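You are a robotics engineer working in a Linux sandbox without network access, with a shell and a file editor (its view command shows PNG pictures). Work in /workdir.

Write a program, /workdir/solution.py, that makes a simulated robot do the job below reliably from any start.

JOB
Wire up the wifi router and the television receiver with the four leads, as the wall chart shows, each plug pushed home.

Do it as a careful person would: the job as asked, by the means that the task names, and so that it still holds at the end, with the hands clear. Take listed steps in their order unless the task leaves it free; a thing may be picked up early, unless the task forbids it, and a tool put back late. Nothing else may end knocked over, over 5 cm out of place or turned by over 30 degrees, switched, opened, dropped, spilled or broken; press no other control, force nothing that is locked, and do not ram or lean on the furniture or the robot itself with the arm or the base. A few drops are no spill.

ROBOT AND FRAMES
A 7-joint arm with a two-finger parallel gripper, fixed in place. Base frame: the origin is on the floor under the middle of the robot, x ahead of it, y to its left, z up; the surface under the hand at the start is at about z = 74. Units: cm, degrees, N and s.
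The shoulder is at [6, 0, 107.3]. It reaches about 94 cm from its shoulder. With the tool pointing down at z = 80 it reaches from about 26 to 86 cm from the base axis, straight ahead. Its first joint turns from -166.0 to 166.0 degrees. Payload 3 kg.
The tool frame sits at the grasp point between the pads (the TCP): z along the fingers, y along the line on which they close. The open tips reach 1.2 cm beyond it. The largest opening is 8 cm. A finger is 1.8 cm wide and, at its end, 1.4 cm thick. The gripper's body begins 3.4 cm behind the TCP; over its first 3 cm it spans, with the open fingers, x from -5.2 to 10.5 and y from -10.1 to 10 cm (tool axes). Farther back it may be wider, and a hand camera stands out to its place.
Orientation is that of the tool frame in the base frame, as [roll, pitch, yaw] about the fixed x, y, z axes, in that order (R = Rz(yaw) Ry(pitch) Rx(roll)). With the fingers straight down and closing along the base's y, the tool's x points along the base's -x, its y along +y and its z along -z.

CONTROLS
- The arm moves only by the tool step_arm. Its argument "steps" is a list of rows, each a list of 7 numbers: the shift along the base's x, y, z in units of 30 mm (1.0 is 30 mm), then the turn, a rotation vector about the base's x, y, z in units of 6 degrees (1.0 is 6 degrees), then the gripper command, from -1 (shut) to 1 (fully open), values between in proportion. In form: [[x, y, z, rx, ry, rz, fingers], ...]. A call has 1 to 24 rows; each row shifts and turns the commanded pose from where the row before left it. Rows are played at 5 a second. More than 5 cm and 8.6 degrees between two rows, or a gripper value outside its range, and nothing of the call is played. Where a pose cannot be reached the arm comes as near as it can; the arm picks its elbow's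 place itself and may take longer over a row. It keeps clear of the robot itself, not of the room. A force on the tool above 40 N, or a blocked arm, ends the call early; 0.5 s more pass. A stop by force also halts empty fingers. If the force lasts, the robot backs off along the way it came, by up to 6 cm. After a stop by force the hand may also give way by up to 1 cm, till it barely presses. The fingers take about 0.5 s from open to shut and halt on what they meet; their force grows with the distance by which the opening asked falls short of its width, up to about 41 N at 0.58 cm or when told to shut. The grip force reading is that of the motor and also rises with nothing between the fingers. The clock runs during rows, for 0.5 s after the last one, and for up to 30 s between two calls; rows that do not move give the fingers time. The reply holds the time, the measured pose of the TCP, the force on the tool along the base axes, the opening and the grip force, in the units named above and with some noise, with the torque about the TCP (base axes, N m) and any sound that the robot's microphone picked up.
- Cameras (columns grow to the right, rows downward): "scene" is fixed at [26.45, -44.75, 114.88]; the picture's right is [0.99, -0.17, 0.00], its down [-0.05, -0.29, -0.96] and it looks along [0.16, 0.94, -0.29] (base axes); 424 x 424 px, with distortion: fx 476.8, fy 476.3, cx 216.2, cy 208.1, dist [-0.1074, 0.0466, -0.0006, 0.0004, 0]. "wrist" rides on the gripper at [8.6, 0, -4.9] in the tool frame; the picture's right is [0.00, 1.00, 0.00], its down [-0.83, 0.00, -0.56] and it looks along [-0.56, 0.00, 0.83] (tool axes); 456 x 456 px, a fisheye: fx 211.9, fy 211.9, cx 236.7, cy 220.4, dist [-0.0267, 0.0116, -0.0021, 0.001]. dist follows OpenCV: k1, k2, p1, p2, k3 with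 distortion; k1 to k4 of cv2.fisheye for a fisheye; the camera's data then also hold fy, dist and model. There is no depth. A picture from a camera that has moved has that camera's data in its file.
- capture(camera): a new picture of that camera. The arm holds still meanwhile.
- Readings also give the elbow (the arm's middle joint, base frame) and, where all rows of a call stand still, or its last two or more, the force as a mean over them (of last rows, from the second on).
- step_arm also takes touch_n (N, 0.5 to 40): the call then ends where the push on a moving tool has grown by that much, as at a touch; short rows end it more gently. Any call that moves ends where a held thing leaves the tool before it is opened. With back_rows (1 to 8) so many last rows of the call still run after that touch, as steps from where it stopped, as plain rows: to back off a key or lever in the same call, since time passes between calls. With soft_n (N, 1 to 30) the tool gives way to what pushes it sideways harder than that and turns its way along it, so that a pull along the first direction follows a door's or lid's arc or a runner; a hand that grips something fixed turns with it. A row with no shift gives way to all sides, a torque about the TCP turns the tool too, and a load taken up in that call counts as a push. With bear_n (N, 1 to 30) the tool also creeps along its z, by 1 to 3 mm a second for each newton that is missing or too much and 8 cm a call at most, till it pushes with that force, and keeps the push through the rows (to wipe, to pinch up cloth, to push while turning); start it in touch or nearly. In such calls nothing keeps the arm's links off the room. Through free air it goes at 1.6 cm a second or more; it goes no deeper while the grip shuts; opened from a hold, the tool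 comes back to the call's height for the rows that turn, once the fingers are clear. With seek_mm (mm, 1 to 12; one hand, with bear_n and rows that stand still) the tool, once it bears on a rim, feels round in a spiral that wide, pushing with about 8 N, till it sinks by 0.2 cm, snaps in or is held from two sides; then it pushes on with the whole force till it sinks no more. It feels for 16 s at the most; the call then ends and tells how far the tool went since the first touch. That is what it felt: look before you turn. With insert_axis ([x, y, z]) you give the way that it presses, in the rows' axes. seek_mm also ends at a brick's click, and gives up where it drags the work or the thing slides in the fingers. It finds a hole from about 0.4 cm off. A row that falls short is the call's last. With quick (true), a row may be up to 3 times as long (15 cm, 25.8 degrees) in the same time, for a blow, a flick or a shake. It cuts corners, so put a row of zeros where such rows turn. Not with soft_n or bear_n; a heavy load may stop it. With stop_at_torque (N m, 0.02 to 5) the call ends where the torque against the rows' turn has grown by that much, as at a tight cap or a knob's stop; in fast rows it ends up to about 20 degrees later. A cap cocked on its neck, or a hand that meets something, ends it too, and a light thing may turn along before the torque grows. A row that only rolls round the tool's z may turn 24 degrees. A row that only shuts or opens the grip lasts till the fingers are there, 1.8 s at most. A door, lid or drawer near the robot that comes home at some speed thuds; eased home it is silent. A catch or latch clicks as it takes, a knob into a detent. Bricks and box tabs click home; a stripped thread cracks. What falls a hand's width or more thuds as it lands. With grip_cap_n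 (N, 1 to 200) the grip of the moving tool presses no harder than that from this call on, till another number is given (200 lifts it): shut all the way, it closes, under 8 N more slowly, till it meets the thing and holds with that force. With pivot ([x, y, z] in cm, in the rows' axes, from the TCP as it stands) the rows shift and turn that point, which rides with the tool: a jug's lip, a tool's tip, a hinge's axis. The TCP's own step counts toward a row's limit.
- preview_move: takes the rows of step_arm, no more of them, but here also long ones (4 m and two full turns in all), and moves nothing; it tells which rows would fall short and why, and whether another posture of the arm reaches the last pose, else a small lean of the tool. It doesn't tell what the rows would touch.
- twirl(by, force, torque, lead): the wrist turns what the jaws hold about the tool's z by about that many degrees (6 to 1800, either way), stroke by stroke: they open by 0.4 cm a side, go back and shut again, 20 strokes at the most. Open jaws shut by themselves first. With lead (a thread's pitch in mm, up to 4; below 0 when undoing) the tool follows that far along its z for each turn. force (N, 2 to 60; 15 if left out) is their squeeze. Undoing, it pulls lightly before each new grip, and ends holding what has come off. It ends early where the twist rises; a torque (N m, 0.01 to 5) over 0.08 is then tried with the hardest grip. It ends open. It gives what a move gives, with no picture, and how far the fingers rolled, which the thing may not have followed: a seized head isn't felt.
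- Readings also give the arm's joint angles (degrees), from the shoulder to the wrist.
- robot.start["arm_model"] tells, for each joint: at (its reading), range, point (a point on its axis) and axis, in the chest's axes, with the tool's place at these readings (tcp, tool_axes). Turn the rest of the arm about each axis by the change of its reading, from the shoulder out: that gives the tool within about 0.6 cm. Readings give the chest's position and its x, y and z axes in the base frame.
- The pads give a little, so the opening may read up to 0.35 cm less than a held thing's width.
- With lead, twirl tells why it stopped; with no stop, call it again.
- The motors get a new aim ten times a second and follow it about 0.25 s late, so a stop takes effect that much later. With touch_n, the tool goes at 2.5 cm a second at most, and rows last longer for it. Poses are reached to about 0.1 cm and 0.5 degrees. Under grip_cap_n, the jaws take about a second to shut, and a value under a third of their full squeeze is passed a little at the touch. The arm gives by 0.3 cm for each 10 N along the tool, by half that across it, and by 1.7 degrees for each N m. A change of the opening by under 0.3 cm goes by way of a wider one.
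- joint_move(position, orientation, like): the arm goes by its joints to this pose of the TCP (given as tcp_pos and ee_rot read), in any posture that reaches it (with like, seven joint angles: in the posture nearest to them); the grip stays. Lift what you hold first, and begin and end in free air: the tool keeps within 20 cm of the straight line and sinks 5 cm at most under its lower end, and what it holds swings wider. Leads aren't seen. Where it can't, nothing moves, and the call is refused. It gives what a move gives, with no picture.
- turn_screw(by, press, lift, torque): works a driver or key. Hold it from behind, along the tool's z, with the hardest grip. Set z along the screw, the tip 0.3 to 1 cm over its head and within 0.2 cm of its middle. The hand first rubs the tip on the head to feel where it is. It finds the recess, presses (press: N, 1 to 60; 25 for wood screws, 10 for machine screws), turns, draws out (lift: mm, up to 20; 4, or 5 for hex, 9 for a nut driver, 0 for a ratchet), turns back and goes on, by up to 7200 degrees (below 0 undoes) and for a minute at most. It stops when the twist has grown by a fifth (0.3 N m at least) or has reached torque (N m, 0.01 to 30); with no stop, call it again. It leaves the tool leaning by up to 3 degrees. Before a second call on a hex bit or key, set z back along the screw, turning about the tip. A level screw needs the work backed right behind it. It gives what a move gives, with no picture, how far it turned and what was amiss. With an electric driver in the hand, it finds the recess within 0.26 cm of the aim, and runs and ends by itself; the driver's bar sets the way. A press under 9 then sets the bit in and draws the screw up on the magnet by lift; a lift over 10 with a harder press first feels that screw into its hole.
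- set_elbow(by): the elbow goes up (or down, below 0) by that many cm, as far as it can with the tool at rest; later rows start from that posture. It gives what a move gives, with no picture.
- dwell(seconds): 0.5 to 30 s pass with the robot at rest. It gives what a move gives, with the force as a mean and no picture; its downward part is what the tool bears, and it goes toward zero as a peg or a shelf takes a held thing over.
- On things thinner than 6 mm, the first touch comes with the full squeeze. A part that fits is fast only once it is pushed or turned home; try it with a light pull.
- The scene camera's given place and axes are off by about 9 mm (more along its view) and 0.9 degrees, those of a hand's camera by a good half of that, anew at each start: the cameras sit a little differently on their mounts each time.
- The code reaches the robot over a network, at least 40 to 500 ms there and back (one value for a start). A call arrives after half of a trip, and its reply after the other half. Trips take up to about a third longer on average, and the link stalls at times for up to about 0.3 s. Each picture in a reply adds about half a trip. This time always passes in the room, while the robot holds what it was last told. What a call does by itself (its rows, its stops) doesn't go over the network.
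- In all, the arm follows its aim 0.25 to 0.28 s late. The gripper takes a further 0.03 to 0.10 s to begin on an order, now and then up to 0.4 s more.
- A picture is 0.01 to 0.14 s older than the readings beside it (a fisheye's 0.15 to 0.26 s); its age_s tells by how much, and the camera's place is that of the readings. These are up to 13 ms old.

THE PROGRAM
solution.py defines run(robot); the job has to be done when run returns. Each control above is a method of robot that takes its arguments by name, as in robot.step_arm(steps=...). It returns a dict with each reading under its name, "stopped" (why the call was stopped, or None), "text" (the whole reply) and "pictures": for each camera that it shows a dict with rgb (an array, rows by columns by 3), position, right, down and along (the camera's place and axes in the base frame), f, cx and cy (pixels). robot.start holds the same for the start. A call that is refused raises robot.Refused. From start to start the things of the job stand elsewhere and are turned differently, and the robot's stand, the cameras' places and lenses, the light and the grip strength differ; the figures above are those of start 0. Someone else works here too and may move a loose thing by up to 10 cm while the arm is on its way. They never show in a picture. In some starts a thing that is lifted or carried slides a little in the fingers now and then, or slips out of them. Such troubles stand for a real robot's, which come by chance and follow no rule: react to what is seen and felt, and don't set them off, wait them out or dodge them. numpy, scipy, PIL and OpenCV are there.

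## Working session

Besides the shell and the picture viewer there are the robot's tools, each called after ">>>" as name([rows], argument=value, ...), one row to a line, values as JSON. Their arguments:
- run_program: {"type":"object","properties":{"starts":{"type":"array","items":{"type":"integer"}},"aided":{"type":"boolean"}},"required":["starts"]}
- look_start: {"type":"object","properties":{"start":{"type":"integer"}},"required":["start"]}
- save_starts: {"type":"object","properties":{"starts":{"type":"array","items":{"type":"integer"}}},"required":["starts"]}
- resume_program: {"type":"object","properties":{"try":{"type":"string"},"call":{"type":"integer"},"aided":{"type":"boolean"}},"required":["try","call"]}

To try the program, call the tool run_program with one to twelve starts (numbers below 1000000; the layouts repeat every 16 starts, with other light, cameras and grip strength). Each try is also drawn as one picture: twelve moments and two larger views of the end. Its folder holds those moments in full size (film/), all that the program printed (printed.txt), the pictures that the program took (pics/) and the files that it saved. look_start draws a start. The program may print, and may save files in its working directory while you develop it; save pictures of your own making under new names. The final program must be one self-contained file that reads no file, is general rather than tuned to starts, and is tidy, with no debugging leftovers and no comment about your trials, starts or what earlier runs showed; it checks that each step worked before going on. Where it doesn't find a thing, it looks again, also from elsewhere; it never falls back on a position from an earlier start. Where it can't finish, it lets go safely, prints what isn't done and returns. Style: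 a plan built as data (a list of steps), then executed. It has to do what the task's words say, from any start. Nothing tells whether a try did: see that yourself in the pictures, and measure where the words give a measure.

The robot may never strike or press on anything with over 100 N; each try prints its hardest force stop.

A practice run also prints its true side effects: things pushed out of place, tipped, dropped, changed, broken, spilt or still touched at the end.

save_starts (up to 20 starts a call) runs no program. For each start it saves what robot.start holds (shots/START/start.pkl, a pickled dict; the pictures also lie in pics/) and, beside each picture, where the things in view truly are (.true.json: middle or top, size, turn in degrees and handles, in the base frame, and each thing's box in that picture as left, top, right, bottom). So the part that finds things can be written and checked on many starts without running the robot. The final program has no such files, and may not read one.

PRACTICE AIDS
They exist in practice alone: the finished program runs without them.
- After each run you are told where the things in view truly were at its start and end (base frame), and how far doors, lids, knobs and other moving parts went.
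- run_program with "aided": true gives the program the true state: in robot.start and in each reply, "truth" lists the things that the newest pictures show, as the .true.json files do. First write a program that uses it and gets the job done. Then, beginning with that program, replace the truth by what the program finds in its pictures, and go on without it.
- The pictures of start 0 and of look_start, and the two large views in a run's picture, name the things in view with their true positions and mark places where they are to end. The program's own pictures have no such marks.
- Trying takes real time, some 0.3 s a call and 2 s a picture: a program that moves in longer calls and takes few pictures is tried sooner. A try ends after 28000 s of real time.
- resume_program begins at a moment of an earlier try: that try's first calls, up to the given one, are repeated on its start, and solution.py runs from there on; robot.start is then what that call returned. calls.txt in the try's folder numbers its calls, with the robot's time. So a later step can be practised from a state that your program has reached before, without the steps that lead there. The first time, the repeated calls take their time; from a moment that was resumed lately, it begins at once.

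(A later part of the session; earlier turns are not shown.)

```bash
cd /workdir && cat src/d_leads.py
```

```text
# ---------------------------------------------------------------------------------- the leads

@dataclass(frozen=True)
class PlugShape:
    """A plug's frame is in the middle of its body: x across, y toward the nose, z up."""
    width: float
    height: float
    length: float
    nose_length: float
    nose_width: float
    nose_height: float

    @property
    def tip(self):
        return np.array([0.0, self.length / 2 + self.nose_length, 0.0])

    @property
    def tail(self):
        return np.array([0.0, -self.length / 2 - BOOT_LENGTH, 0.0])


SHAPES = {"network": PlugShape(1.6, 1.5, 3.0, 1.2, 1.2, 0.8),
          "power": PlugShape(1.3, 1.3, 3.0, 0.95, 0.55, 0.55),
          "video": PlugShape(2.1, 1.3, 3.0, 0.9, 1.4, 0.45)}
LEADS = {"red": "power", "black": "video", "yellow": "network", "blue": "network"}
CABLE_LENGTHS = {"red": 27.8, "black": 27.8, "yellow": 47.7, "blue": 47.7}
CABLE_RADIUS = 0.27
BOOT_LENGTH = 1.2
DESK_FRONT_Y, DESK_HALF_X = -29.0, 44.5
STEP = 0.4


def desk_tone(view, gap):
    """The desk's log colour in a picture, which tells the light."""
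    points = grid(np.arange(-43, 43, 0.7), np.arange(DESK_FRONT_Y + 2, -1, 0.7), 0)
    ray = points - view.pose.at
    weight = view.sees(points, gap) / np.linalg.norm(ray, axis=-1) ** 2
    logs = np.log(view.sample(points) + 10.0).reshape(-1, 3)
    order = np.argsort(logs, axis=0)
    middle = (np.cumsum(weight.ravel()[order], 0) < weight.sum() / 2).sum(0)
    return np.take_along_axis(logs, order, 0)[np.minimum(middle, len(logs) - 1), range(3)]


def over(value, limit, width):
    """A soft step from 0 to 1."""
    return np.clip(0.5 + (value - limit) / width, 0.0, 1.0).astype(np.float32)


@dataclass(frozen=True)
class Sight:
    """A view with, for each lead, how far each pixel has its colour and whether that can be trusted."""
    view: View
    gap: float
    masks: dict
    trust: dict

    @staticmethod
    def of(view, gap):
        logs = np.log(view.rgb + 10.0) - desk_tone(view, gap)
        light, redder, bluer = logs.mean(-1), logs[..., 0] - logs[..., 1], logs[..., 2] - logs[..., 1]
        cold = bluer - redder
        eye, rays = view.pose.at, view.rays()
        behind = eye + rays * (eye[2] / np.maximum(-rays[..., 2:], 1e-3))
        on_desk = behind[..., 1] > DESK_FRONT_Y + 0.3
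        masks = {"red": over(redder + 0.35 * bluer, 0.36, 0.4),
                 "yellow": over(-bluer - 0.5 * redder, 0.42, 0.45) * over(-redder, -0.35, 0.2),
                 "blue": over(cold, 0.8, 0.5) * over(-redder, 0.25, 0.2),
                 "black": over(cold - 0.45 * light, 0.55, 0.35) * over(-light, 0.12, 0.25)}
        masks["yellow"] *= np.maximum(on_desk, over(logs[..., 1], 0.05, 0.3))
        masks["black"] *= 1 - cv2.dilate(over(cold, 1.05, 0.2), np.ones((5, 5)))
        dark_line = cv2.morphologyEx(np.minimum(light, 0.15), cv2.MORPH_BLACKHAT, np.ones((9, 9)))
        coloured = cv2.dilate(np.maximum(masks["red"], masks["blue"]), np.ones((5, 5)))
        masks["black"] = np.maximum(masks["black"], over(dark_line, 0.5, 0.3) * np.clip(1 - 2 * coloured, 0, 1))
        clear = view.sees(eye + 20.0 * rays, gap)
        trust = {colour: clear.astype(np.float32) for colour in LEADS}
        trust["black"] *= on_desk & (behind[..., 1] < -0.3) & (np.abs(behind[..., 0]) < DESK_HALF_X - 1)
        return Sight(view, gap, masks, trust)

    def mask(self, colour, points):
        """The colour's mask at a 2D array of points, and where it can be trusted."""
        both = self.view.sample(points, np.dstack([self.masks[colour], self.trust[colour]]))
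        return both[..., 0], both[..., 1] > 0.99


MAP_CELL = 0.2
MAP_X, MAP_Y = np.arange(-48, 48, MAP_CELL), np.arange(-40, 0, MAP_CELL)
LEVELS = np.arange(0.25, 4.7, 0.3)


def carve(sights):
    """For each lead, how surely each cell of the space over the desk has its colour in all pictures."""
    shape = (len(LEVELS), len(MAP_X), len(MAP_Y), len(LEADS))
    total, weight = np.full(shape, 0.03 * np.log(0.2), np.float32), np.full(shape, 0.03, np.float32)
    for sight in sights:
        masks, trust = (np.dstack([layers[colour] for colour in LEADS]) for layers in (sight.masks, sight.trust))
        bright = cv2.dilate(masks * np.float32([colour != "black" for colour in LEADS]), np.ones((3, 3)))
        hidden = np.clip(bright.sum(-1, keepdims=True) - bright, 0, 1) * (1 - masks)
        trust = trust * (1 - 0.9 * hidden)
        logs = np.log(0.06 + 0.94 * np.minimum(cv2.GaussianBlur(masks, (0, 0), 0.6) * 1.15, 1.0))
        near = slice(*np.searchsorted(MAP_X, sight.view.pose.at[0] + np.array([-30, 30])))
        for level, height in enumerate(LEVELS):
            points = grid(MAP_X[near], MAP_Y, height).astype(np.float32)
            pixels = sight.view.project(points).astype(np.float32)
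            nearness = np.minimum(500.0 / ((points - sight.view.pose.at) ** 2).sum(-1, keepdims=True), 1.0) ** 2
            share = cv2.remap(trust, pixels, None, cv2.INTER_LINEAR) * nearness.astype(np.float32)
            total[level, near] += share * cv2.remap(logs, pixels, None, cv2.INTER_LINEAR)
            weight[level, near] += share
    volumes = np.exp(total / weight) * (1 - 0.02 * LEVELS.astype(np.float32))[:, None, None, None]
    return dict(zip(LEADS, np.moveaxis(volumes, -1, 0)))


def map_cells(points):
    return (np.asarray(points)[..., :2] - [MAP_X[0], MAP_Y[0]]) / MAP_CELL


def resample(line, step):
    along = np.r_[0.0, np.cumsum(np.linalg.norm(np.diff(line, axis=0), axis=1))]
    places = np.linspace(0.0, along[-1], max(int(round(along[-1] / step)), 1) + 1)
    return np.stack([np.interp(places, along, values) for values in line.T], 1)


def map_index(point):
    size = len(MAP_X), len(MAP_Y)
    return np.ravel_multi_index(np.clip(np.round(map_cells(point)).astype(int), 2, np.subtract(size, 3)), size)


def ways_back(layer, start):
    """For each cell of a map, the next cell on the best-coloured way to a point."""
    cost = 1.0 / (0.02 + (0.5 * layer + 0.5 * ndimage.gaussian_filter(layer, 1.0)) ** 3)
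    index = np.arange(cost.size).reshape(cost.shape)
    first = np.concatenate([index[1:-1, 1:-1].ravel()] * 4)
    second = np.concatenate([np.roll(index, step, (0, 1))[1:-1, 1:-1].ravel() for step in ((1, 0), (0, 1), (1, 1), (1, -1))])
    lengths = np.repeat([1.0, 1.0, 2 ** 0.5, 2 ** 0.5], len(first) // 4) * (cost.flat[first] + cost.flat[second])
    graph = sparse.csr_matrix((lengths, (first, second)), shape=(cost.size, cost.size))
    before = dijkstra(graph, directed=False, indices=map_index(start), return_predecessors=True)[1]
    return np.where(before < 0, index.ravel(), before)


def trace_cable(volume, start, end=None):
    """The centre line of a cable from a point to another, or as far as it runs, and the share of it that shows."""
    layer = volume.max(0)
    before = ways_back(layer, start)
    if end is None:
        gain, jump = np.where(before == np.arange(layer.size), 0.0, layer.ravel() - 0.4), before
        for _ in range(10):
            gain, jump = gain + gain[jump], jump[jump]
    path = [gain.argmax() if end is None else map_index(end)] * 2
    while before[path[-1]] != path[-1]:
        path.append(before[path[-1]])
    i, j = np.unravel_index(path[::-1], layer.shape)
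    column = ndimage.gaussian_filter1d(volume[:, i, j], 4.0, axis=1) ** 8
    heights = ndimage.median_filter(LEVELS @ column / column.sum(0), 15, mode="nearest")
    line = ndimage.gaussian_filter1d(np.c_[MAP_X[i], MAP_Y[j], heights], 2.5, axis=0, mode="nearest")
    return resample(line, STEP), float((layer[i, j] > 0.4).mean())


def far_plug(volume, start, shape):
    """A rough pose for the plug at the far end of the cable that runs from a point."""
    line = trace_cable(volume, start)[0][-11:]
    ahead = unit((line[-1] - line[0]) * [1, 1, 0])
    return Pose(np.r_[line[-1, :2], max(line[0, 2], shape.height / 2)] - shape.length / 2 * ahead, turn("z", heading_of(ahead)))


def spot_plugs(volume, shape):
    """The poses of plug-like places in a lead's volume, best first."""
    thick = np.minimum(volume[:-3], volume[3:])
    solid, anything = thick.max(0), volume.max(0)
    cells = np.arange(-18, 19) * MAP_CELL
    best, headings = np.full(solid.shape, -1.0, np.float32), np.zeros(solid.shape)
    for heading in range(-180, 180, 10):
        x, y = np.moveaxis(grid(cells, cells, 0) @ turn("z", heading), -1, 0)[:2]
        x, half, end = np.abs(x), shape.width / 2, shape.length / 2
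        body = [(0.8, (x < half - 0.1) & (np.abs(y) < end - 0.1)),
                (-0.45, (x > half + 0.3) & (x < half + 0.8) & (np.abs(y) < end)),
                (-0.25, (x > 0.6) & (x < half + 0.4) & (y < -end - 0.6) & (y > -end - 1.8)),
                (-0.3, (x < half) & (y > end + 1.1) & (y < end + 1.8))]
        tail = [(0.25, (x < 0.25) & (y < -end - 0.5) & (y > -end - 2.1))]
        score = sum(cv2.filter2D(layer, -1, sum(w * part / part.sum() for w, part in parts).astype(np.float32))
                    for layer, parts in ((solid, body), (anything, tail)))
        headings[score > best] = heading
        best = np.maximum(best, score)
    best[np.abs(MAP_X) > DESK_HALF_X] = 0.0
    spots = []
    for i, j in np.argwhere((best == ndimage.maximum_filter(best, 13)) & (best > 0.45)):
        column = volume[:, max(i - 1, 0):i + 2, max(j - 1, 0):j + 2].mean((1, 2)) ** 4
        height = max(LEVELS @ column / column.sum() - 0.4, shape.height / 2)
        spots.append((float(best[i, j]), Pose(np.array([MAP_X[i], MAP_Y[j], height]), turn("z", headings[i, j]))))
    return [pose for _, pose in sorted(spots, key=lambda spot: -spot[0])]


def to_segment(points, start, end):
    """The distance of points from a segment, and how far along it they are."""
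    along = np.clip((points - start) @ (end - start) / ((end - start) @ (end - start) + 1e-12), 0, 1)
    return np.linalg.norm(points - start - along[..., None] * (end - start), axis=-1), along


class Outline:
    """A plug's silhouette in one sight, on a plane through the plug that faces the camera."""

    def __init__(self, sight, colour, pose):
        self.shape = shape = SHAPES[LEADS[colour]]
        self.eye = sight.view.pose.at
        self.range = np.linalg.norm(pose.at - self.eye)
        ahead = unit(pose.at - self.eye)
        right = unit(np.cross(sight.view.pose.axes[:, 1], ahead))
        self.axes = np.c_[right, np.cross(ahead, right), ahead]
        self.pixel = self.range / sight.view.lens["f"]
        cells = np.arange(-3.6, 3.6, max(self.pixel, 0.055))
        plane = grid(cells, cells, self.range)
        points = self.eye + plane @ self.axes.T
        mask, used = sight.mask(colour, points)
        for other in LEADS:
            if other not in (colour, "black"):
                used &= ~ndimage.binary_dilation(sight.mask(other, points)[0] > 0.5, iterations=2)
        flat, end = plane[..., :2], shape.length / 2
        depth = self.distance(flat, pose)
        used &= depth < 0.5
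        cable = self.flatten(pose.apply([[0, -end - BOOT_LENGTH - 0.5, 0], [0, -end - 4, -0.3]]))[0]
        used &= to_segment(flat, *cable)[0] > 0.55
        if colour == "black":
            nose = self.box_distance(flat, pose, (0, end + shape.nose_length / 2, 0),
                                     (shape.nose_width, shape.nose_length, shape.nose_height))
            used &= (nose > 0.25) | (depth < -0.15)
        self.flat, self.mask = flat[used], mask[used]

    def flatten(self, points):
        local = (points - self.eye) @ self.axes
        scale = self.range / np.maximum(local[:, 2], 1.0)
        return local[:, :2] * scale[:, None], scale

    def box_distance(self, flat, pose, middle, size, rounding=0.2):
        corners = middle + grid(*[(-1, 1)] * 3).reshape(-1, 3) * (np.array(size) / 2 - rounding)
        corners = self.flatten(pose.apply(corners))[0]
        corners = corners[cv2.convexHull(corners.astype(np.float32), returnPoints=False).ravel()]
        edges = list(zip(corners, np.roll(corners, -1, 0)))
        distance = np.min([to_segment(flat, a, b)[0] for a, b in edges], 0)
        inside = np.all([(flat - a) @ [a[1] - b[1], b[0] - a[0]] > 0 for a, b in edges], 0)
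        return np.where(inside, -distance, distance) - rounding

    def distance(self, flat, pose):
        """How far points of the plane lie outside the body and its boot."""
        shape = self.shape
        body = self.box_distance(flat, pose, (0, 0, 0), (shape.width, shape.length, shape.height))
        ends, scale = self.flatten(pose.apply([[0, -shape.length / 2, 0], [0, -shape.length / 2 - BOOT_LENGTH, 0]]))
        distance, along = to_segment(flat, *ends)
        return np.minimum(body, distance - (0.43 * scale[0] * (1 - along) + 0.3 * scale[1] * along))

    def drawn(self, pose, blur=0.8):
        return 0.5 - 0.5 * np.tanh(self.distance(self.flat, pose) / (blur * self.pixel))


def fit_plug(sights, colour, guess, spread=(3, 3, 0.3, 6, 6, 60)):
    """Fit a plug's pose, trusting the guess within the spread (shifts and turns in its own axes).

    Gives the pose and the overlap of the silhouettes in the sight that fits worst."""
    values, spread = np.zeros(6), np.array(spread, float)
    for blur in (3.0, 1.5, 0.8):
        outlines = [Outline(sight, colour, guess @ small_pose(values)) for sight in sights]
        outlines = [outline for outline in outlines if len(outline.mask) > 60]
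        if not outlines:
            return guess, 0.0

        def misfit(trial):
            pose = guess @ small_pose(trial)
            return np.concatenate([o.drawn(pose, blur) - o.mask for o in outlines] + [0.7 * trial / spread])

        values = least_squares(misfit, values, x_scale=[0.1, 0.1, 0.1, 4, 4, 4], max_nfev=10, ftol=1e-3).x
    pose = guess @ small_pose(values)
    pairs = [(outline.drawn(pose), outline.mask) for outline in outlines]
    return pose, min(np.minimum(*pair).sum() / (np.maximum(*pair).sum() + 20.0) for pair in pairs)


@dataclass(frozen=True)
class Lead:
    """A lead's plugs, the left one first, whether each is in its socket, and the line from one to the other."""
    colour: str
    plugs: tuple
    seated: tuple
    line: np.ndarray

    @property
    def shape(self):
        return SHAPES[LEADS[self.colour]]

    def outline(self, skip=None):
        """Points on the lead, each standing for a ball of the cable's radius; skip leaves out those near a place."""
        shape = self.shape
        half = np.array([shape.width, shape.length, shape.height]) / 2 - CABLE_RADIUS
        body = grid(np.linspace(-half[0], half[0], 3), np.linspace(-half[1], half[1], 5), half[2]).reshape(-1, 3)
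        nose = shape.tip + grid([-shape.nose_width / 4, shape.nose_width / 4], [-0.8, -CABLE_RADIUS], 0.1).reshape(-1, 3)
        parts = [plug.apply(np.vstack([body, nose])) for plug in self.plugs]
        points = np.vstack([parts[0], self.line, parts[1]])
        places = np.r_[np.zeros(len(parts[0])), np.arange(len(self.line)), np.full(len(parts[1]), len(self.line) - 1)]
        return points if skip is None else points[np.abs(places - skip) * STEP > 3.6]


def seated_pose(colour, socket):
    return Pose(np.array([SOCKETS[socket][0], -SHAPES[LEADS[colour]].length / 2, SOCKET_Z]), np.eye(3))


def nearest_sights(sights, point, count):
    def awkwardness(sight):
        ray = sight.view.pose.at - point
        return np.linalg.norm(ray[:2]) / ray[2] + 5.0 * (not sight.view.sees(point[None], sight.gap)[0])
    return sorted(sights, key=awkwardness)[:count]


def is_seated(volume, home, shape):
    points = home.apply(np.linspace(shape.tail, (0, -shape.length / 2, 0), 6))
    cells = [(points[:, 2] - LEVELS[0]) / (LEVELS[1] - LEVELS[0]), *map_cells(points).T]
    return bool(ndimage.map_coordinates(volume, cells, order=1).mean() > 0.6)


def best_pose(outlines, poses):
    """The number of the pose that fits the silhouettes best."""
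    return int(np.argmin([sum(((outline.drawn(pose) - outline.mask) ** 2).sum() for outline in outlines) for pose in poses]))


def standing_out(sights, colour, socket):
    """How far a seated plug seems to stand out of its socket; it repeats better than it is true."""
    home, trials = seated_pose(colour, socket), np.arange(-0.5, 1.3, 0.025)
    outlines = [Outline(sight, colour, home.shifted(-0.4 * INWARD)) for sight in nearest_sights(sights, home.at, 3)]
    return float(trials[best_pose(outlines, [home.shifted(-out * INWARD) for out in trials])])


def droop(sight, colour, held):
    """By what angle the tail of the plug in the fingers seems to hang; it repeats better than it is true."""
    front, trials = small_pose([0, 1.0, 0, 0, 0, 0]), np.arange(-25.0, 25.5, 0.5)
    plug = sight.view.hand @ held
    poses = [plug @ front @ small_pose([0, 0, 0, angle, 0, 0]) @ front.inverse() for angle in trials]
    return float(trials[best_pose([Outline(sight, colour, plug)], poses)])


def loose_plugs(sights, volume, colour, taken):
    """Guesses at a lead's loose plugs, the likeliest first: plugs that show well, then the ends of the cable."""
    shape, wanted = SHAPES[LEADS[colour]], 2 - len(taken)

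    def fitted(guess):
        return fit_plug(nearest_sights(sights, guess.at, 3), colour, guess, (1, 1, 0.5, 8, 8, 20))

    def beyond(point):
        guess = far_plug(volume, point, shape)
        plug, overlap = fitted(guess)
        return plug if overlap > 0.45 and np.linalg.norm(plug.at - guess.at) < 1.5 else guess

    spots = [spot for spot in spot_plugs(volume, shape) if all(np.linalg.norm((spot.at - home.at)[:2]) > 3.0 for home in taken)]
    clear = []
    for plug, overlap in map(fitted, spots[:4]):
        if overlap > 0.62:
            yield from ([*others, plug] for others in combinations(clear, wanted - 1))
            clear.append(plug)
    for known in taken or clear:
        yield [known, beyond(known.apply(shape.tail))][-wanted:]
    if not taken:
        i, j = np.unravel_index(ndimage.gaussian_filter(volume.max(0), 3.0)[20:-20].argmax(), volume.shape[1:])
        first = beyond(np.array([MAP_X[i + 20], MAP_Y[j]]))
        yield [first, beyond(first.apply(shape.tail))]


def find_lead(sights, volume, colour, sockets):
    """The lead of a colour, or None where no two plugs are joined by a cable of the right length."""
    shape = SHAPES[LEADS[colour]]
    homes = [seated_pose(colour, socket) for socket in sockets]
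    seated = tuple(is_seated(volume, home, shape) for home in homes)
    taken = [home for home, there in zip(homes, seated) if there]
    for loose in [[]] if all(seated) else loose_plugs(sights, volume, colour, taken):
        plugs = [home if there else loose.pop() for home, there in zip(homes, seated)]
        cable, shown = trace_cable(volume, *(plug.apply(shape.tail) for plug in plugs))
        if shown > 0.6 and abs(len(cable) * STEP / CABLE_LENGTHS[colour] - 1) < 0.15:
            line = resample(np.vstack([plugs[0].at, plugs[0].apply(shape.tail), cable[2:-2],
                                       plugs[1].apply(shape.tail), plugs[1].at]), STEP)
            bends = wrap(np.diff(heading_of(np.diff(line[::3], axis=0)))).sum()
            way = -1 if not taken and bends + 3.0 * (line[-1, 0] - line[0, 0]) < 0 else 1
            return Lead(colour, tuple(plugs[::way]), seated, line[::way])
    return None


@dataclass(frozen=True)
class Crossing:
    upper: str
    lower: str
    at: np.ndarray


def upper_evidence(sight, at, arms):
    """Above zero if a crossing shows the first cable's colour, below if the second's; arms are points beside it."""
    cells = np.arange(-2.0, 2.05, 0.1)
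    spots = at + grid(cells, cells, 0)
    fit = np.prod([np.mean([sight.mask(colour, spots + offset)[0] for offset in offsets], 0)
                   for colour, offsets in arms.items()], 0)
    fit = ndimage.gaussian_filter(fit, 1.2)
    spot = spots[np.unravel_index(fit.argmax(), fit.shape)]
    middle = np.log(sight.view.sample(spot[None, None])[0] + 10.0)
    first, second = (np.linalg.norm(np.log(sight.view.sample(spot + offsets[None])[0] + 10.0) - middle, axis=1).min()
                     for offsets in arms.values())
    return fit.max() * (second - first)


def find_crossings(sights, first, second):
    """Where two leads cross, and which is on top there."""
    a, b = first.line[:, None], second.line[None]
    steps_a, steps_b, between = np.diff(a, axis=0), np.diff(b, axis=1), b[:, :-1] - a[:-1]
    shares = np.array([cross(between, steps_b), cross(between, steps_a)]) / (cross(steps_a, steps_b) + 1e-12)
    crossings = []
    for i, j in np.argwhere(((shares >= 0) & (shares < 1)).all(0)):
        at = np.r_[first.line[i, :2], max(first.line[i, 2], second.line[j, 2], 0.65)]
        arms = {lead.colour: (lead.line[np.clip(k + np.array([-4, -3, 3, 4]), 0, len(lead.line) - 1)] - lead.line[k]) * [1, 1, 0]
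                for lead, k in ((first, i), (second, j))}
        evidence = sum(upper_evidence(sight, at, arms) for sight in nearest_sights(sights, at, 3))
        crossings.append(Crossing(*(list(arms) if evidence > 0 else list(arms)[::-1]), at))
    return crossings
```

```bash
cd /workdir && cat src/e_plan.py src/f_arm.py
```

```text
# ---------------------------------------------------------------------------------- making room

NODE_SPACING = 1.8
STIFFNESS = 4000.0
PLUG_DRAG = 14.0
GRIP_BACK = 0.3
PLUG_GRIP_Z = 1.6
FINGERTIP = 1.2
CABLE_OPENING = 1.5
HAND_CORNERS = np.array([(side * across, ahead) for side in (-1, 1)
                         for across, ahead in ((10.1, 2.4), (3.0, 5.0), (10.1, -3.4), (3.0, -10.8))])


def follow(nodes, pinned, held, moves):
    """Foresee a cable's shapes as pairs of its nodes are led along: stiff, of fixed length, dragging on the desk.

    held gives the first node of the pair for each trial, moves its shift for each step and trial."""
    count, trials = len(nodes), len(held)
    differ = np.diff(np.eye(count), axis=0)
    lengths = np.linalg.norm(differ @ nodes, axis=1)
    rest = np.radians(wrap(np.diff(heading_of(differ @ nodes))))
    stiffness = np.sqrt(STIFFNESS / NODE_SPACING * np.r_[10.0, np.ones(count - 4), 10.0])
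    drag = np.r_[PLUG_DRAG, np.full(count - 2, NODE_SPACING), PLUG_DRAG]
    led = np.abs(np.arange(count) - held[:, None] - 0.5) < 1
    fixed = led | np.r_[[pinned[0]] * 2, [False] * (count - 4), [pinned[1]] * 2]
    shapes, slid = [np.tile(nodes, (trials, 1, 1))], np.full((trials, count), 0.5)
    for move in moves:
        goal = shapes[-1] + led[..., None] * move[:, None]
        shape = shapes[-1]
        for _ in range(3):
            edges = differ @ shape
            sizes = np.linalg.norm(edges, axis=-1, keepdims=True)
            stretch, swing = ((differ[:, :, None] * rates[:, :, None]).reshape(trials, count - 1, -1)
                              for rates in (edges / sizes, edges[..., ::-1] * [-1, 1] / sizes ** 2))
            rates = np.hstack([40.0 * stretch, stiffness[:, None] * np.diff(swing, axis=1)])
            strain = np.hstack([40.0 * (sizes[..., 0] - lengths),
                                stiffness * (np.radians(wrap(np.diff(heading_of(edges)))) - rest)])
            hold = np.repeat(np.where(fixed, 1e5, drag / slid), 2, axis=1)
            pull = hold * (goal - shape).reshape(trials, -1) - (strain[:, None] @ rates)[:, 0]
            matrix = rates.transpose(0, 2, 1) @ rates + hold[..., None] * np.eye(2 * count)
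            shape = shape + np.linalg.solve(matrix, pull[..., None]).reshape(shape.shape)
            slid = np.linalg.norm(shape - shapes[-1], axis=-1) + 0.05
        shapes.append(shape)
    return np.array(shapes[1:])


def finger_room(at, ahead, opening, tips_z, things):
    """How far the fingers, coming down at each place, stay from the nearest of the things."""
    things = things[things[:, 2] + CABLE_RADIUS > tips_z - 0.15]
    if not len(things):
    offsets, above = things[:, :2] - at[:, None], things[:, 2] + CABLE_RADIUS - tips_z
    along = np.abs((offsets * ahead[:, None]).sum(-1)) - 0.9 - 0.08 * above
    across = np.abs(cross(offsets, ahead[:, None])) - opening / 2 - 1.4 - np.clip(above - 1.8, 0.0, 3.0)
    room = np.hypot(along.clip(0), across.clip(0)) + np.maximum(along, across).clip(max=0)
    return room.min(1) - CABLE_RADIUS


def box_room(at, ahead):
    """How far the hand, gripping on the desk, stays in front of the boxes."""
    return -at[:, 1] - (ahead * [-1, 1] @ HAND_CORNERS.T).max(1)


def short_of(margins, wanted):
    return np.clip(wanted - np.asarray(margins), 0.0, None)


def grip_height(cable_z):
    return max(FINGERTIP + 0.1, cable_z - 0.3)


@dataclass(frozen=True)
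class Drag:
    """Take a cable at a place, lift it so far and move it along."""
    colour: str
    at: np.ndarray
    heading: float
    lift: float
    shift: np.ndarray


@dataclass(frozen=True)
class Scene:
    """The leads as last seen, and what follows from that for the hand."""
    leads: dict
    crossings: list
    standing_out: dict
    wiring: dict
    shoulder: np.ndarray

    def others(self, colour):
        return [lead for lead in self.leads.values() if lead.colour != colour]

    def things(self, colour):
        return np.vstack([lead.outline() for lead in self.others(colour)])

    def lies_on(self, upper, lower):
        return any((crossing.upper, crossing.lower) == (upper, lower) for crossing in self.crossings)

    def nodes(self, colour):
        return resample(self.leads[colour].line, NODE_SPACING)

    def distance(self, colour, points):
        """How far points lie from a lead, seen from above."""
        return np.minimum(cKDTree(self.leads[colour].line[:, :2]).query(points, distance_upper_bound=5.0)[0], 5.0)

    def wrist_room(self, at, ahead):
        """How much further the wrist could turn to the right, in tens of degrees."""
        return 0.1 * (112.0 + heading_of(ahead) - heading_of(at - self.shoulder))

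    def plug_margins(self, colour, end, shapes, things):
        """For each shape of a lead, by how much a plug meets each need for being picked up; below zero it fails."""
        ordered = shapes[:, ::-1] if end else shapes
        ahead = unit(ordered[:, 0] - ordered[:, 1])
        at = ordered[:, 0] - GRIP_BACK * ahead
        route = np.linspace(at, np.tile([SOCKETS[self.wiring[colour][end]][0], -6.0], (len(at), 1)), 40, axis=1)
        hooked = np.zeros(len(at), bool)
        for other in self.others(colour):
            if all(other.seated) and not (self.lies_on(colour, other.colour) and not self.lies_on(other.colour, colour)):
                hooked |= (self.distance(other.colour, shapes).min(1) < 1.0) & (self.distance(other.colour, route).min(1) < 1.0)
        opening = self.leads[colour].shape.width + 0.9
        return np.array([finger_room(at, ahead, opening, PLUG_GRIP_Z - FINGERTIP, things) - 0.2,
                         box_room(at, ahead) - 0.2,
                         0.5 * (np.linalg.norm(at - self.shoulder, axis=1) - 37.0),
                         np.minimum(at[:, 1] - DESK_FRONT_Y, DESK_HALF_X - np.abs(at[:, 0])) - 1.5,
                         np.minimum(0.1 * (80.0 - np.abs(heading_of(ahead))), self.wrist_room(at, ahead)),
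                         np.where(hooked, -3.0, 3.0)])

    def is_free(self, colour, end):
        """Whether a plug lies level where it can be picked up and carried to its socket."""
        lead = self.leads[colour]
        plug = lead.plugs[end]
        things = np.vstack([self.things(colour), lead.outline(skip=end * (len(lead.line) - 1))])
        level = plug.at[2] < lead.shape.height / 2 + 0.6 and abs(plug.axes[2, 1]) < np.sin(np.radians(15))
        return level and self.plug_margins(colour, end, self.nodes(colour)[None, :, :2], things).min() > 0

    def plugs_cost(self, colour, shapes, weights):
        """How badly the loose plugs of each shape of a lead lie."""
        things = self.things(colour)[::2]
        return sum(weight * short_of(self.plug_margins(colour, end, shapes, things), 1.8).sum(0)
                   for end, weight in enumerate(weights) if not self.leads[colour].seated[end])

    def grips(self, colour):
        """The places where the fingers can take a cable, as (node, place, direction, room)."""
        lead, nodes, found = self.leads[colour], self.nodes(colour), []
        for node in range(2, len(nodes) - 3):
            at = (nodes[node] + nodes[node + 1]) / 2
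            ahead = unit((nodes[node + 1] - nodes[node])[:2])
            ahead *= 1 if ahead @ (unit(at[:2] - self.shoulder) + [-0.3, 1.0]) > 0 else -1
            things = np.vstack([self.things(colour), lead.outline(skip=(node + 0.5) * NODE_SPACING / STEP)])
            room = min(finger_room(at[None, :2], ahead[None], CABLE_OPENING, grip_height(at[2]) - FINGERTIP, things)[0],
                       box_room(at[None, :2], ahead[None])[0])
            held_by_socket = any(seated and span * NODE_SPACING < 13.0
                                 for seated, span in zip(lead.seated, (node, len(nodes) - 2 - node)))
            on_desk = at[1] > DESK_FRONT_Y - 0.3 and np.linalg.norm(at[:2] - self.shoulder) > 29.0
            if room > 0.25 and on_desk and not held_by_socket:
                found.append((node, at, ahead, room))
        return found

    def best_drag(self, colour, cost_of, shunned=()):
        """The drag of a lead that leads to the shape of least cost, or None."""
        lead, nodes = self.leads[colour], self.nodes(colour)[:, :2]
        unders = [crossing.at[:2] for crossing in self.crossings if crossing.lower == colour]
        directions = turn("z", np.arange(0.0, 360.0, 15.0)[:, None])[:, :2, 0]
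        distances = np.arange(2.0, 47.0, 2.0)
        shifts = distances[:, None, None] * directions
        best, grips = (np.inf, None), self.grips(colour)
        for node, at, ahead, room in grips[::1 + len(grips) // 12]:
            hop = all(np.linalg.norm(place - at[:2]) > 14.0 for place in unders)
            places = (at[:2] + shifts).reshape(-1, 2)
            aheads = np.tile(ahead, (len(places), 1))
            blocking = [other.outline() for other in self.others(colour)
                        if not hop or (any(other.seated) and not self.lies_on(colour, other.colour))]
            middles = places - np.tile(directions, (len(distances), 1))
            clear = np.min([box_room(places, aheads), places[:, 1] - DESK_FRONT_Y - 0.5, DESK_HALF_X - np.abs(places[:, 0]),
                            self.wrist_room(places, aheads),
                            *(finger_room(p, aheads, 0.5, 0.3, things) - 0.2 for things in blocking for p in (places, middles))], 0)
            clear = np.minimum.accumulate(clear.reshape(shifts.shape[:2])).ravel() > 0
            clear &= finger_room(places, aheads, CABLE_OPENING, 0.3, self.things(colour)) > 0.1
            for seated, index, span in zip(lead.seated, (0, -1), (node, len(nodes) - 2 - node)):
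                if seated:
                    clear &= np.linalg.norm(places - nodes[index] + [0, 4], axis=1) < (span * NODE_SPACING - 4) * 0.92
            if not clear.any():
                continue
            steps = clear.nonzero()[0].max() // len(directions) + 1
            shapes = follow(nodes, lead.seated, np.full(len(directions), node), [2.0 * directions] * steps)
            shapes, moved = shapes.reshape(-1, *nodes.shape)[clear[:steps * len(directions)]], shifts.reshape(-1, 2)[clear]
            loose = shapes[:, [index for index, seated in zip((0, -1), lead.seated) if not seated]]
            cost = cost_of(shapes) + 0.04 * np.linalg.norm(moved, axis=1) + short_of(room, 0.8)
            cost += 3.0 * short_of([loose[..., 1] - DESK_FRONT_Y, DESK_HALF_X - np.abs(loose[..., 0]), -loose[..., 1]], 4.0).sum((0, 2))
            cost += 0.5 * short_of(shapes[..., 1].min(1), DESK_FRONT_Y - 2.0)
            cost += 0.15 * short_of(np.linalg.norm(at[:2] - self.shoulder), 38.0)
            cost += sum(3.0 * (np.linalg.norm(at - place) < 3.0) for place in shunned)
            for other in self.others(colour):
                if not self.lies_on(colour, other.colour) and not self.lies_on(other.colour, colour):
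                    cost += short_of(self.distance(other.colour, shapes).min(1), 1.5)
            if cost.min() < best[0]:
                best = cost.min(), Drag(colour, at, float(heading_of(ahead)), 4.0 if hop else 0.3, moved[cost.argmin()])
        return best[1]


# ---------------------------------------------------------------------------------- the arm

class Arm:
    """The robot, spoken to in the bench frame."""

    def __init__(self, robot):
        self.robot = robot
        self.reading = robot.start
        self.bench = small_pose(np.zeros(6))
        self.seat = small_pose(np.zeros(6))
        self.aim = self.measured()
        self.opening = 8.0
        self.clicked = False

    def measured(self):
        return Pose(np.array(self.reading["tcp_pos"], float), turn("xyz", self.reading["ee_rot"]))

    @property
    def pose(self):
        return self.bench.inverse() @ self.measured()

    @property
    def shoulder(self):
        return self.bench.inverse().apply([*self.robot.start["arm_model"]["point"][0][:2], 0.0])[:2]

    @property
    def gap(self):
        return float(self.reading["finger_gap"])

    def row(self, shift=(0, 0, 0), twist=(0, 0, 0)):
        return [float(v) for v in (*np.divide(shift, 3.0), *np.divide(twist, 6.0), self.opening / 4.0 - 1.0)]

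    def play(self, rows, **options):
        """Play rows; False if the robot ended them early or fell short."""
        for first in range(0, len(rows), 24):
            self.reading = self.robot.step_arm(steps=rows[first:first + 24], **options)
            self.clicked |= any(word in line for line in self.reading["text"].splitlines() if line.startswith("heard")
                                for word in ("snap", "click"))
            if self.reading["stopped"] or "out of reach" in self.reading["text"]:
                self.aim = self.measured()
                return False
        return True

    def move(self, *poses, pace=3.5, rest=3, **options):
        """Go through the poses in straight lines, at so many cm a row, and settle."""
        rows = []
        for pose in poses:
            goal = self.bench @ pose
            shift = goal.at - self.aim.at
            twist = Rotation.from_matrix(goal.axes @ self.aim.axes.T).as_rotvec(degrees=True)
            count = int(max(1, np.ceil(np.linalg.norm(shift) / pace), np.ceil(np.linalg.norm(twist) / 7.0)))
            rows += [self.row(shift / count, twist / count)] * count
            self.aim = goal
        arrived = self.play(rows + [self.row()] * rest, **options)
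        if arrived and rest:
            error = self.aim.inverse() @ self.measured()
            self.aim = self.aim @ small_pose(np.r_[error.at, Rotation.from_matrix(error.axes).as_rotvec(degrees=True)] / 2)
        return arrived

    def go(self, *poses, **options):
        """A move that is expected to meet nothing."""
        if not self.move(*poses, **options):
            raise Trouble(self.reading["stopped"] or "a place is out of reach")

    def unwind(self, pose):
        """Go by the joints to a pose, with the elbow up and the wrist unrolled."""
        goal = self.bench @ pose
        outward, facing = (float(heading_of(self.bench.axes[:2, :2] @ way)) + 90.0
                           for way in (pose.at[:2] - self.shoulder, -pose.axes[:2, 0]))
        self.reading = self.robot.joint_move(position=goal.at.tolist(),
                                             orientation=Rotation.from_matrix(goal.axes).as_euler("xyz", degrees=True).tolist(),
                                             like=[wrap(outward), 5.0, 0.0, 140.0, 0.0, 35.0, wrap(outward - facing)])
        self.aim = self.measured()

    def set_fingers(self, opening):
        self.opening = float(np.clip(opening, 0.0, 8.0))
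        self.play([self.row()] * 3)

    def rise(self, height):
        """Go straight up to a height, and somewhat away from the wall."""
        pose = self.pose
        if pose.at[2] < height:
            first = pose.shifted([0.0, 0.0, min(4.0, height - pose.at[2])])
            self.move(first, Pose(np.array([pose.at[0], min(pose.at[1], -5.0), height]), pose.axes), rest=0)

    def raw_view(self):
        return View.of(self.robot.capture(camera="wrist")["pictures"]["wrist"], self.measured())

    def in_bench(self, raw):
        into = self.bench.inverse()
        return replace(raw, pose=into @ raw.pose @ self.seat, hand=into @ raw.hand)

    def sight(self):
        return Sight.of(self.in_bench(self.raw_view()), self.gap)
```

```bash
cd /workdir && cat src/g_job.py
```

```text
# ---------------------------------------------------------------------------------- the job

LEAN = 5.0
TRAVEL_Z = 12.0
CARRY_Z = 7.0
GUARD_N = 4.0
PUSH_N = 18.0
HOME = hand_pose((0, -14, 17), 0, 10)
CALIBRATION_POSES = [hand_pose(*pose) for pose in (
    ((-14, -11, 12), 35, 0, 0), ((-27, -7, 10), 0, 8, 22), ((-14, -11, 12), -35, 10, 0), ((1, -7, 10), 0, 5, -22),
    ((14, -11, 12), 35, 5, 0), ((25, -7, 10), 0, 8, 22), ((14, -11, 12), -35, -5, 0))]


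def survey_poses(offset):
    """A zigzag over the desk, so that cables running either way show their height."""
    return [hand_pose((x + offset, -5, 17)) if k % 2 else hand_pose((x + offset, -19, 16 - abs(offset) / 2), 0, -10)
            for k, x in enumerate(range(-36, 37, 12))]


class Job:
    def __init__(self, robot):
        self.arm = Arm(robot)
        self.wiring = None
        self.scene = None
        self.shunned = []
        self.deepest = {}

    # Getting to know the place.

    def find_bench(self):
        arm, pictures = self.arm, self.arm.robot.start["pictures"]
        views = [View.of(pictures["scene"]), View.of(pictures["wrist"], arm.measured())]
        for heading in (30.0, -60.0, 30.0, None):
            bench, fit = locate_bench(views)
            if fit > 0.6:
                arm.bench = bench
                return
            if heading is None:
                raise Trouble("the equipment is not in sight")
            arm.go(Pose(turn("z", heading) @ arm.pose.at, turn("z", heading) @ arm.pose.axes))
            views = [View.of(arm.robot.capture(camera="scene")["pictures"]["scene"]), *views[1:], arm.raw_view()]

    def measure_sockets(self):
        arm = self.arm
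        arm.go(hand_pose((arm.pose.at[0], -18, max(arm.pose.at[2], 24))), rest=0)
        for offset in ((0, 0, 0), (0, -4, 2), (-6, -2, 0), (6, -2, 0)):
            arm.go(HOME.shifted(offset))
            view = arm.raw_view()
            correction, fit = match_socket_row(arm.in_bench(view))
            if fit > 0.6:
                break
        else:
            raise Trouble("the sockets do not show")
        arm.bench = arm.bench @ correction
        sightings = []
        for number, pose in enumerate([None, *CALIBRATION_POSES]):
            if pose:
                arm.go(pose)
                view = arm.raw_view()
            found = find_sockets(arm.in_bench(view), 1.5 if number < 3 else 0.7, arm.gap)
            if found:
                sightings.append((view, found))
                arm.bench, arm.seat, error = fit_bench(sightings, arm.bench)
        if len(sightings) < 6 or error > 0.4:
            raise Trouble("the sockets' places do not agree between pictures")

    def read_wall_chart(self):
        for y, z in ((-7, 24), (-10, 26), (-6, 22)):
            self.wiring = read_chart([self.look_from(hand_pose((x, y, z), 0, 8)).view for x in (17, 0, -17)])
            if self.wiring:
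                return
        raise Trouble("the wall chart cannot be read")

    def survey(self):
        """Look over the whole desk, from other places too if a lead is not made out."""
        arm, sights = self.arm, []
        self.scene = None
        arm.rise(TRAVEL_Z)
        arm.opening = 8.0
        for offset in (0.0, 5.0, -4.0):
            poses = survey_poses(offset)
            sights = sights[-7:] if offset > 0 else []
            for pose in poses if arm.pose.at[0] < 0 else poses[::-1]:
                self.keep_posture()
                sights.append(self.look_from(pose))
            volumes = carve(sights)
            leads = {colour: find_lead(sights, volumes[colour], colour, self.wiring[colour]) for colour in LEADS}
            if all(leads.values()):
                crossings = [c for pair in combinations(leads.values(), 2) for c in find_crossings(sights, *pair)]
                depths = {socket: standing_out(sights, colour, socket) for colour, lead in leads.items()
                          for socket, seated in zip(self.wiring[colour], lead.seated) if seated}
                self.deepest = {socket: min(depth, self.deepest.get(socket, 0.3)) for socket, depth in depths.items()}
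                self.scene = Scene(leads, crossings, depths, self.wiring, arm.shoulder)
                return
        raise Trouble("cannot make out the " + " and the ".join(c for c in LEADS if not leads[c]) + " lead")

    def keep_posture(self):
        """Return to a plain posture if the elbow has wandered or the wrist has rolled over."""
        arm = self.arm
        joints = np.abs(arm.reading["joint angles"])
        if joints[2] > 50.0 or joints[4] > 100.0:
            arm.move(Pose(np.array([arm.pose.at[0], -18.0, 17.0]), arm.pose.axes), rest=0)
            arm.move(HOME)
            arm.unwind(HOME)

    def look_from(self, pose):
        """A sight from a pose, or from as near to it as the arm comes."""
        if not self.arm.move(pose) and self.arm.reading["stopped"]:
            raise Trouble(self.arm.reading["stopped"])
        return self.arm.sight()

    # Making room.

    def shut_on(self, grip):
        """Come down round something, feeling the way, and shut the fingers."""
        arm = self.arm
        if not arm.move(grip, pace=0.5, touch_n=GUARD_N) and arm.pose.at[2] > grip.at[2] + 0.15:
            raise Trouble("something is in the way of the fingers")
        arm.set_fingers(0.0)

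    def drag(self, drag):
        arm = self.arm
        self.shunned.append(drag.at)
        grip = hand_pose([*drag.at[:2], grip_height(drag.at[2])], drag.heading)
        arm.opening = CABLE_OPENING
        arm.go(grip.shifted([0, 0, TRAVEL_Z - 2]), grip.shifted([0, 0, 4.0]))
        between = Pose(drag.at, turn("z", drag.heading)).apply(grid(np.linspace(-0.6, 0.6, 13), np.linspace(-0.8, 0.8, 5), 0))
        if arm.sight().mask(drag.colour, between)[0].max(0).mean() < 0.4:
            raise Trouble(f"the {drag.colour} cable is not where it was")
        self.shut_on(grip)
        if not 0.12 < arm.gap < 0.7:
            raise Trouble(f"missed the {drag.colour} cable")
        route = [self.eased(grip.shifted([*(share * drag.shift), drag.lift])) for share in np.linspace(0, 1, 6)]
        arm.move(*route, pace=1.0, rest=0, touch_n=GUARD_N)
        if arm.gap < 0.12:
            raise Trouble(f"the {drag.colour} cable has slipped out")
        arm.move(hand_pose([*arm.pose.at[:2], FINGERTIP + 0.4], drag.heading), pace=1.0, rest=0, touch_n=GUARD_N)
        arm.set_fingers(CABLE_OPENING)

    def eased(self, pose):
        """Close to the robot, tip the hand outward so that the wrist stays bent."""
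        outward = np.r_[pose.at[:2] - self.arm.shoulder, 0.0]
        tip = float(np.clip(42.0 - np.linalg.norm(outward), 0.0, 12.0))
        return Pose(pose.at + 0.03 * tip * UP, small_pose([0, 0, 0, *(tip * np.cross(UP, unit(outward)))]).axes @ pose.axes)

    def next_end(self, colour):
        """The end to plug in next: a free one, and the one that pulls the lead after it."""
        lead, xs = self.scene.leads[colour], [SOCKETS[name][0] for name in self.wiring[colour]]
        if any(lead.seated):
            return lead.seated.index(False)
        leading = int(lead.plugs[0].at[0] + lead.plugs[1].at[0] < sum(xs))
        room_for_other = (lead.plugs[leading].at[0] - xs[1 - leading]) * (1 if leading else -1) > 5.0
        swap = room_for_other and not self.scene.is_free(colour, leading) and self.scene.is_free(colour, 1 - leading)
        return 1 - leading if swap else leading

    def hindrance(self, colour, end, stubborn):
        """The lead to drag before this plug can go in and the cost to bring down by that; None if there is none."""
        scene = self.scene
        lead = scene.leads[colour]
        left, right = (SOCKETS[name][0] for name in self.wiring[colour])
        for other in scene.others(colour):
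            if all(other.seated):
                continue
            if scene.lies_on(other.colour, colour) and not any(lead.seated):
                return other.colour, lambda shapes: (0.5 * (short_of(scene.distance(colour, shapes), 3.5) ** 2).sum(1)
                                                     + scene.plugs_cost(other.colour, shapes, (0.15, 0.15)))
            x, y = other.line[:, 0], other.line[:, 1]
            shut_in = CABLE_LENGTHS[colour] > 40 and ((x > left - 3) & (x < right + 3)).any() and y.min() > -25.3
            if shut_in and not any(lead.seated):
                return other.colour, lambda shapes: (2.0 * np.abs(shapes[..., 1].min(1) + 27.0)
                                                     + short_of(scene.distance(colour, shapes).min(1), 4.0))
        if stubborn or not scene.is_free(colour, end):
            return colour, lambda shapes: (scene.plugs_cost(colour, shapes, (0.4, 1.0) if end else (1.0, 0.4))
                                           + stubborn * short_of(np.linalg.norm(shapes[:, -end] - lead.plugs[end].at[:2], axis=1), 4.0))
        return None

    # Handling a plug.

    def locate_plug(self, colour, end):
        """Measure a loose plug from close by, ending right above it."""
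        arm, plug = self.arm, self.scene.leads[colour].plugs[end]
        heading = heading_of(plug.axes[:, 1])
        spot = Pose(plug.at * [1, 1, 0], turn("z", heading))
        arm.opening = 5.0
        sights = []
        for offset in ((-5.0, 3.0, 10.0), (5.0, 3.0, 10.0), (0.0, 0.0, 6.5)):
            at = spot.apply(offset)
            sights.append(self.look_from(hand_pose((at[0], min(at[1], -4.0), at[2]), heading)))
        seen, overlap = fit_plug(sights, colour, plug, (1, 1, 0.3, 6, 6, 20))
        if overlap < 0.72 or np.linalg.norm(seen.at - plug.at) > 0.8:
            raise Trouble(f"the {colour} plug is not where it was")
        return Pose(np.array([*seen.at[:2], SHAPES[LEADS[colour]].height / 2]), turn("z", heading_of(seen.axes[:, 1])))

    def grasp(self, colour, plug):
        """Take a level plug by its sides; gives its pose in the hand."""
        arm, shape = self.arm, SHAPES[LEADS[colour]]
        grip = hand_pose(plug.apply([0.0, -GRIP_BACK, PLUG_GRIP_Z - shape.height / 2]), heading_of(plug.axes[:, 1]), LEAN)
        arm.opening = shape.width + 0.9
        arm.go(grip.shifted([0, 0, 4.0]))
        self.shut_on(grip)
        self.check_hold(colour)
        return Pose((arm.pose.inverse() @ plug).at * [1, 0, 1], hand_pose((0, 0, 0), 0, LEAN).axes.T)

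    def check_hold(self, colour):
        if not -0.3 < self.arm.gap - SHAPES[LEADS[colour]].width < 0.15:
            raise Trouble(f"the {colour} plug is not squarely in the fingers")

    def carry(self, colour, socket):
        """Bring the plug in front of its socket; a long way ends a little beyond, to draw slack along."""
        arm, x = self.arm, SOCKETS[socket][0]
        start = arm.pose
        route = [start.shifted([0, 0, CARRY_Z - start.at[2]])]
        if abs(x - start.at[0]) > 28.0:
            route.append(hand_pose((x + 5.0 * np.sign(x - start.at[0]), -11.0, CARRY_Z), 0, LEAN))
        arrived = arm.move(*route, hand_pose((x, -7.5, CARRY_Z), 0, LEAN), pace=1.0, touch_n=GUARD_N)
        self.check_hold(colour)
        if not arrived:
            raise Trouble(f"the {colour} lead has caught on something")

    def push(self, colour, socket, held):
        """Press the held plug inward, feeling for the way; whether it snapped in or reached its full depth."""
        arm = self.arm
        arm.play([arm.row()] * 2, bear_n=PUSH_N, seek_mm=4, insert_axis=[float(v) for v in arm.bench.axes[:, 1]])
        arm.aim = arm.measured()
        self.check_hold(colour)
        return arm.clicked or abs(seated_pose(colour, socket).at[1] - (arm.pose @ held).at[1]) < 0.3

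    def insert(self, colour, socket, held):
        arm, shape = self.arm, SHAPES[LEADS[colour]]
        for rise in (0.0, 0.5, -0.5):
            mouth = seated_pose(colour, socket).shifted([0.0, -shape.nose_length, rise]) @ held.inverse()
            arm.clicked = False
            arm.go(mouth.shifted(-1.8 * INWARD), pace=1.0, rest=0, touch_n=GUARD_N)
            if arm.move(mouth.shifted(-0.7 * INWARD), pace=0.5, touch_n=GUARD_N):
                arm.move(mouth.shifted(0.4 * INWARD), pace=0.25, rest=0, touch_n=2.5)
            self.check_hold(colour)
            if self.push(colour, socket, held):
                return
            arm.move(arm.pose.shifted(-1.2 * INWARD), pace=0.4, rest=0)
        raise Trouble(f"the {colour} plug does not go into {socket}")

    def lay_down(self, colour):
        """Put the plug in the fingers on a free place of the desk."""
        arm, here = self.arm, self.arm.pose
        places = grid(here.at[0] + np.arange(-14.0, 15.0), np.arange(-21.0, -8.0), 0).reshape(-1, 3)[:, :2]
        places = places[np.abs(places[:, 0]) < DESK_HALF_X - 4]
        room = finger_room(places, np.tile(INWARD[:2], (len(places), 1)), 3.0, 0.3, self.scene.things(colour))
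        place = places[np.argmax(np.minimum(room, 2.0) - 0.08 * np.linalg.norm(places - here.at[:2], axis=1))]
        arm.move(Pose(np.array([here.at[0], min(here.at[1], -6.0), here.at[2]]), here.axes),
                 hand_pose((*place, CARRY_Z), 0, LEAN), pace=1.0, rest=0, touch_n=GUARD_N)
        arm.move(arm.pose.shifted([0, 0, PLUG_GRIP_Z + 0.1 - arm.pose.at[2]]), pace=0.5, rest=0, touch_n=GUARD_N)

    def let_go(self):
        if self.arm.opening == 0.0:
            self.arm.set_fingers(self.arm.gap + 0.9)
        self.arm.rise(TRAVEL_Z)

    def plug_in(self, colour, end):
        socket = self.wiring[colour][end]
        held = self.grasp(colour, self.locate_plug(colour, end))
        try:
            self.carry(colour, socket)
            self.insert(colour, socket, held)
        except Trouble:
            if self.arm.gap > 0.12:
                self.lay_down(colour)
            raise

    def press_home(self, colour, socket):
        """Push in again a plug that has worked loose."""
        plug = seated_pose(colour, socket).shifted((self.deepest[socket] - self.scene.standing_out[socket]) * INWARD)
        self.arm.go(hand_pose((plug.at[0], -5.0, TRAVEL_Z), 0, LEAN), rest=0)
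        self.arm.clicked = False
        if not self.push(colour, socket, self.grasp(colour, plug)):
            raise Trouble(f"the {colour} plug does not go home in {socket}")
        self.deepest[socket] = np.inf

    # A lead from start to end.

    def is_home(self, socket):
        return socket in self.deepest and self.scene.standing_out[socket] < self.deepest[socket] + 0.27

    def next_move(self, colour, stubborn):
        """What to do next for a lead, as a method and its arguments; None when both its plugs are home."""
        lead = self.scene.leads[colour]
        for socket, seated in zip(self.wiring[colour], lead.seated):
            if seated and not self.is_home(socket):
                return self.press_home, colour, socket
        if all(lead.seated):
            return None
        end = self.next_end(colour)
        hindrance = self.hindrance(colour, end, stubborn)
        drag = hindrance and self.scene.best_drag(*hindrance, self.shunned)
        return (self.drag, drag) if drag else (self.plug_in, colour, end)

    def connect(self, colour):
        """Work on a lead, looking again after every move, until both its plugs are home."""
        self.shunned, failures = [], 0
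        if self.scene is None:
            self.survey()
        for _ in range(12):
            move = self.next_move(colour, failures > 1)
            if move is None:
                return
            try:
                self.keep_posture()
                move[0](*move[1:])
                failures = 0
            except Trouble as trouble:
                print(f"{colour} lead: {trouble}; looking again")
                failures += 1
            self.let_go()
            self.survey()
        if self.next_move(colour, False):
            raise Trouble("its plugs are not both home")

    def order(self):
        """Short leads first, as they then hang clear of the desk; among equals the one that lies on top."""
        def rank(colour):
            equals = [other for other in LEADS if CABLE_LENGTHS[other] == CABLE_LENGTHS[colour]]
            covered = any(self.scene.lies_on(other, colour) for other in equals)
            return CABLE_LENGTHS[colour], covered, -max(self.scene.leads[colour].line[:, 1].min(), -26.0)
        return sorted(LEADS, key=rank)

    def unfinished(self):
        return [f"the {colour} plug is not seen home in {socket}" for colour in LEADS for socket in self.wiring[colour]
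                if self.scene is None or not self.is_home(socket)]

    def withdraw(self):
        self.let_go()
        self.arm.go(HOME.shifted([0, -4, 6]))


# ---------------------------------------------------------------------------------- the plan

@dataclass(frozen=True)
class Step:
    what: str
    action: object
    arguments: tuple = ()
    vital: bool = False


def preparation(job):
    return [Step("find the equipment", job.find_bench, vital=True),
            Step("measure the sockets", job.measure_sockets, vital=True),
            Step("read the wall chart", job.read_wall_chart, vital=True),
            Step("find the leads", job.survey, vital=True)]


def wiring_plan(job):
    """Each lead is connected, and gone over again once the others are in."""
    order = job.order()
    return [*(Step(f"connect the {colour} lead: " + " to ".join(job.wiring[colour]), job.connect, (colour,)) for colour in order),
            *(Step(f"check the {colour} lead", job.connect, (colour,)) for colour in order),
            Step("take the hand clear", job.withdraw)]


def execute(job, plan):
    """Carry out the steps in turn; False if a vital one failed."""
    for step in plan:
        try:
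            step.action(*step.arguments)
        except (Trouble, job.arm.robot.Refused) as trouble:
            print(f"Could not {step.what}: {trouble}")
            job.let_go()
            if step.vital:
                return False
    return True


def run(robot):
    job = Job(robot)
    if execute(job, preparation(job)):
        execute(job, wiring_plan(job))
        undone = job.unfinished()
    else:
        undone = ["no lead is connected"]
    print("Not done: " + "; ".join(undone) if undone else "Done: all eight plugs are home.")
```

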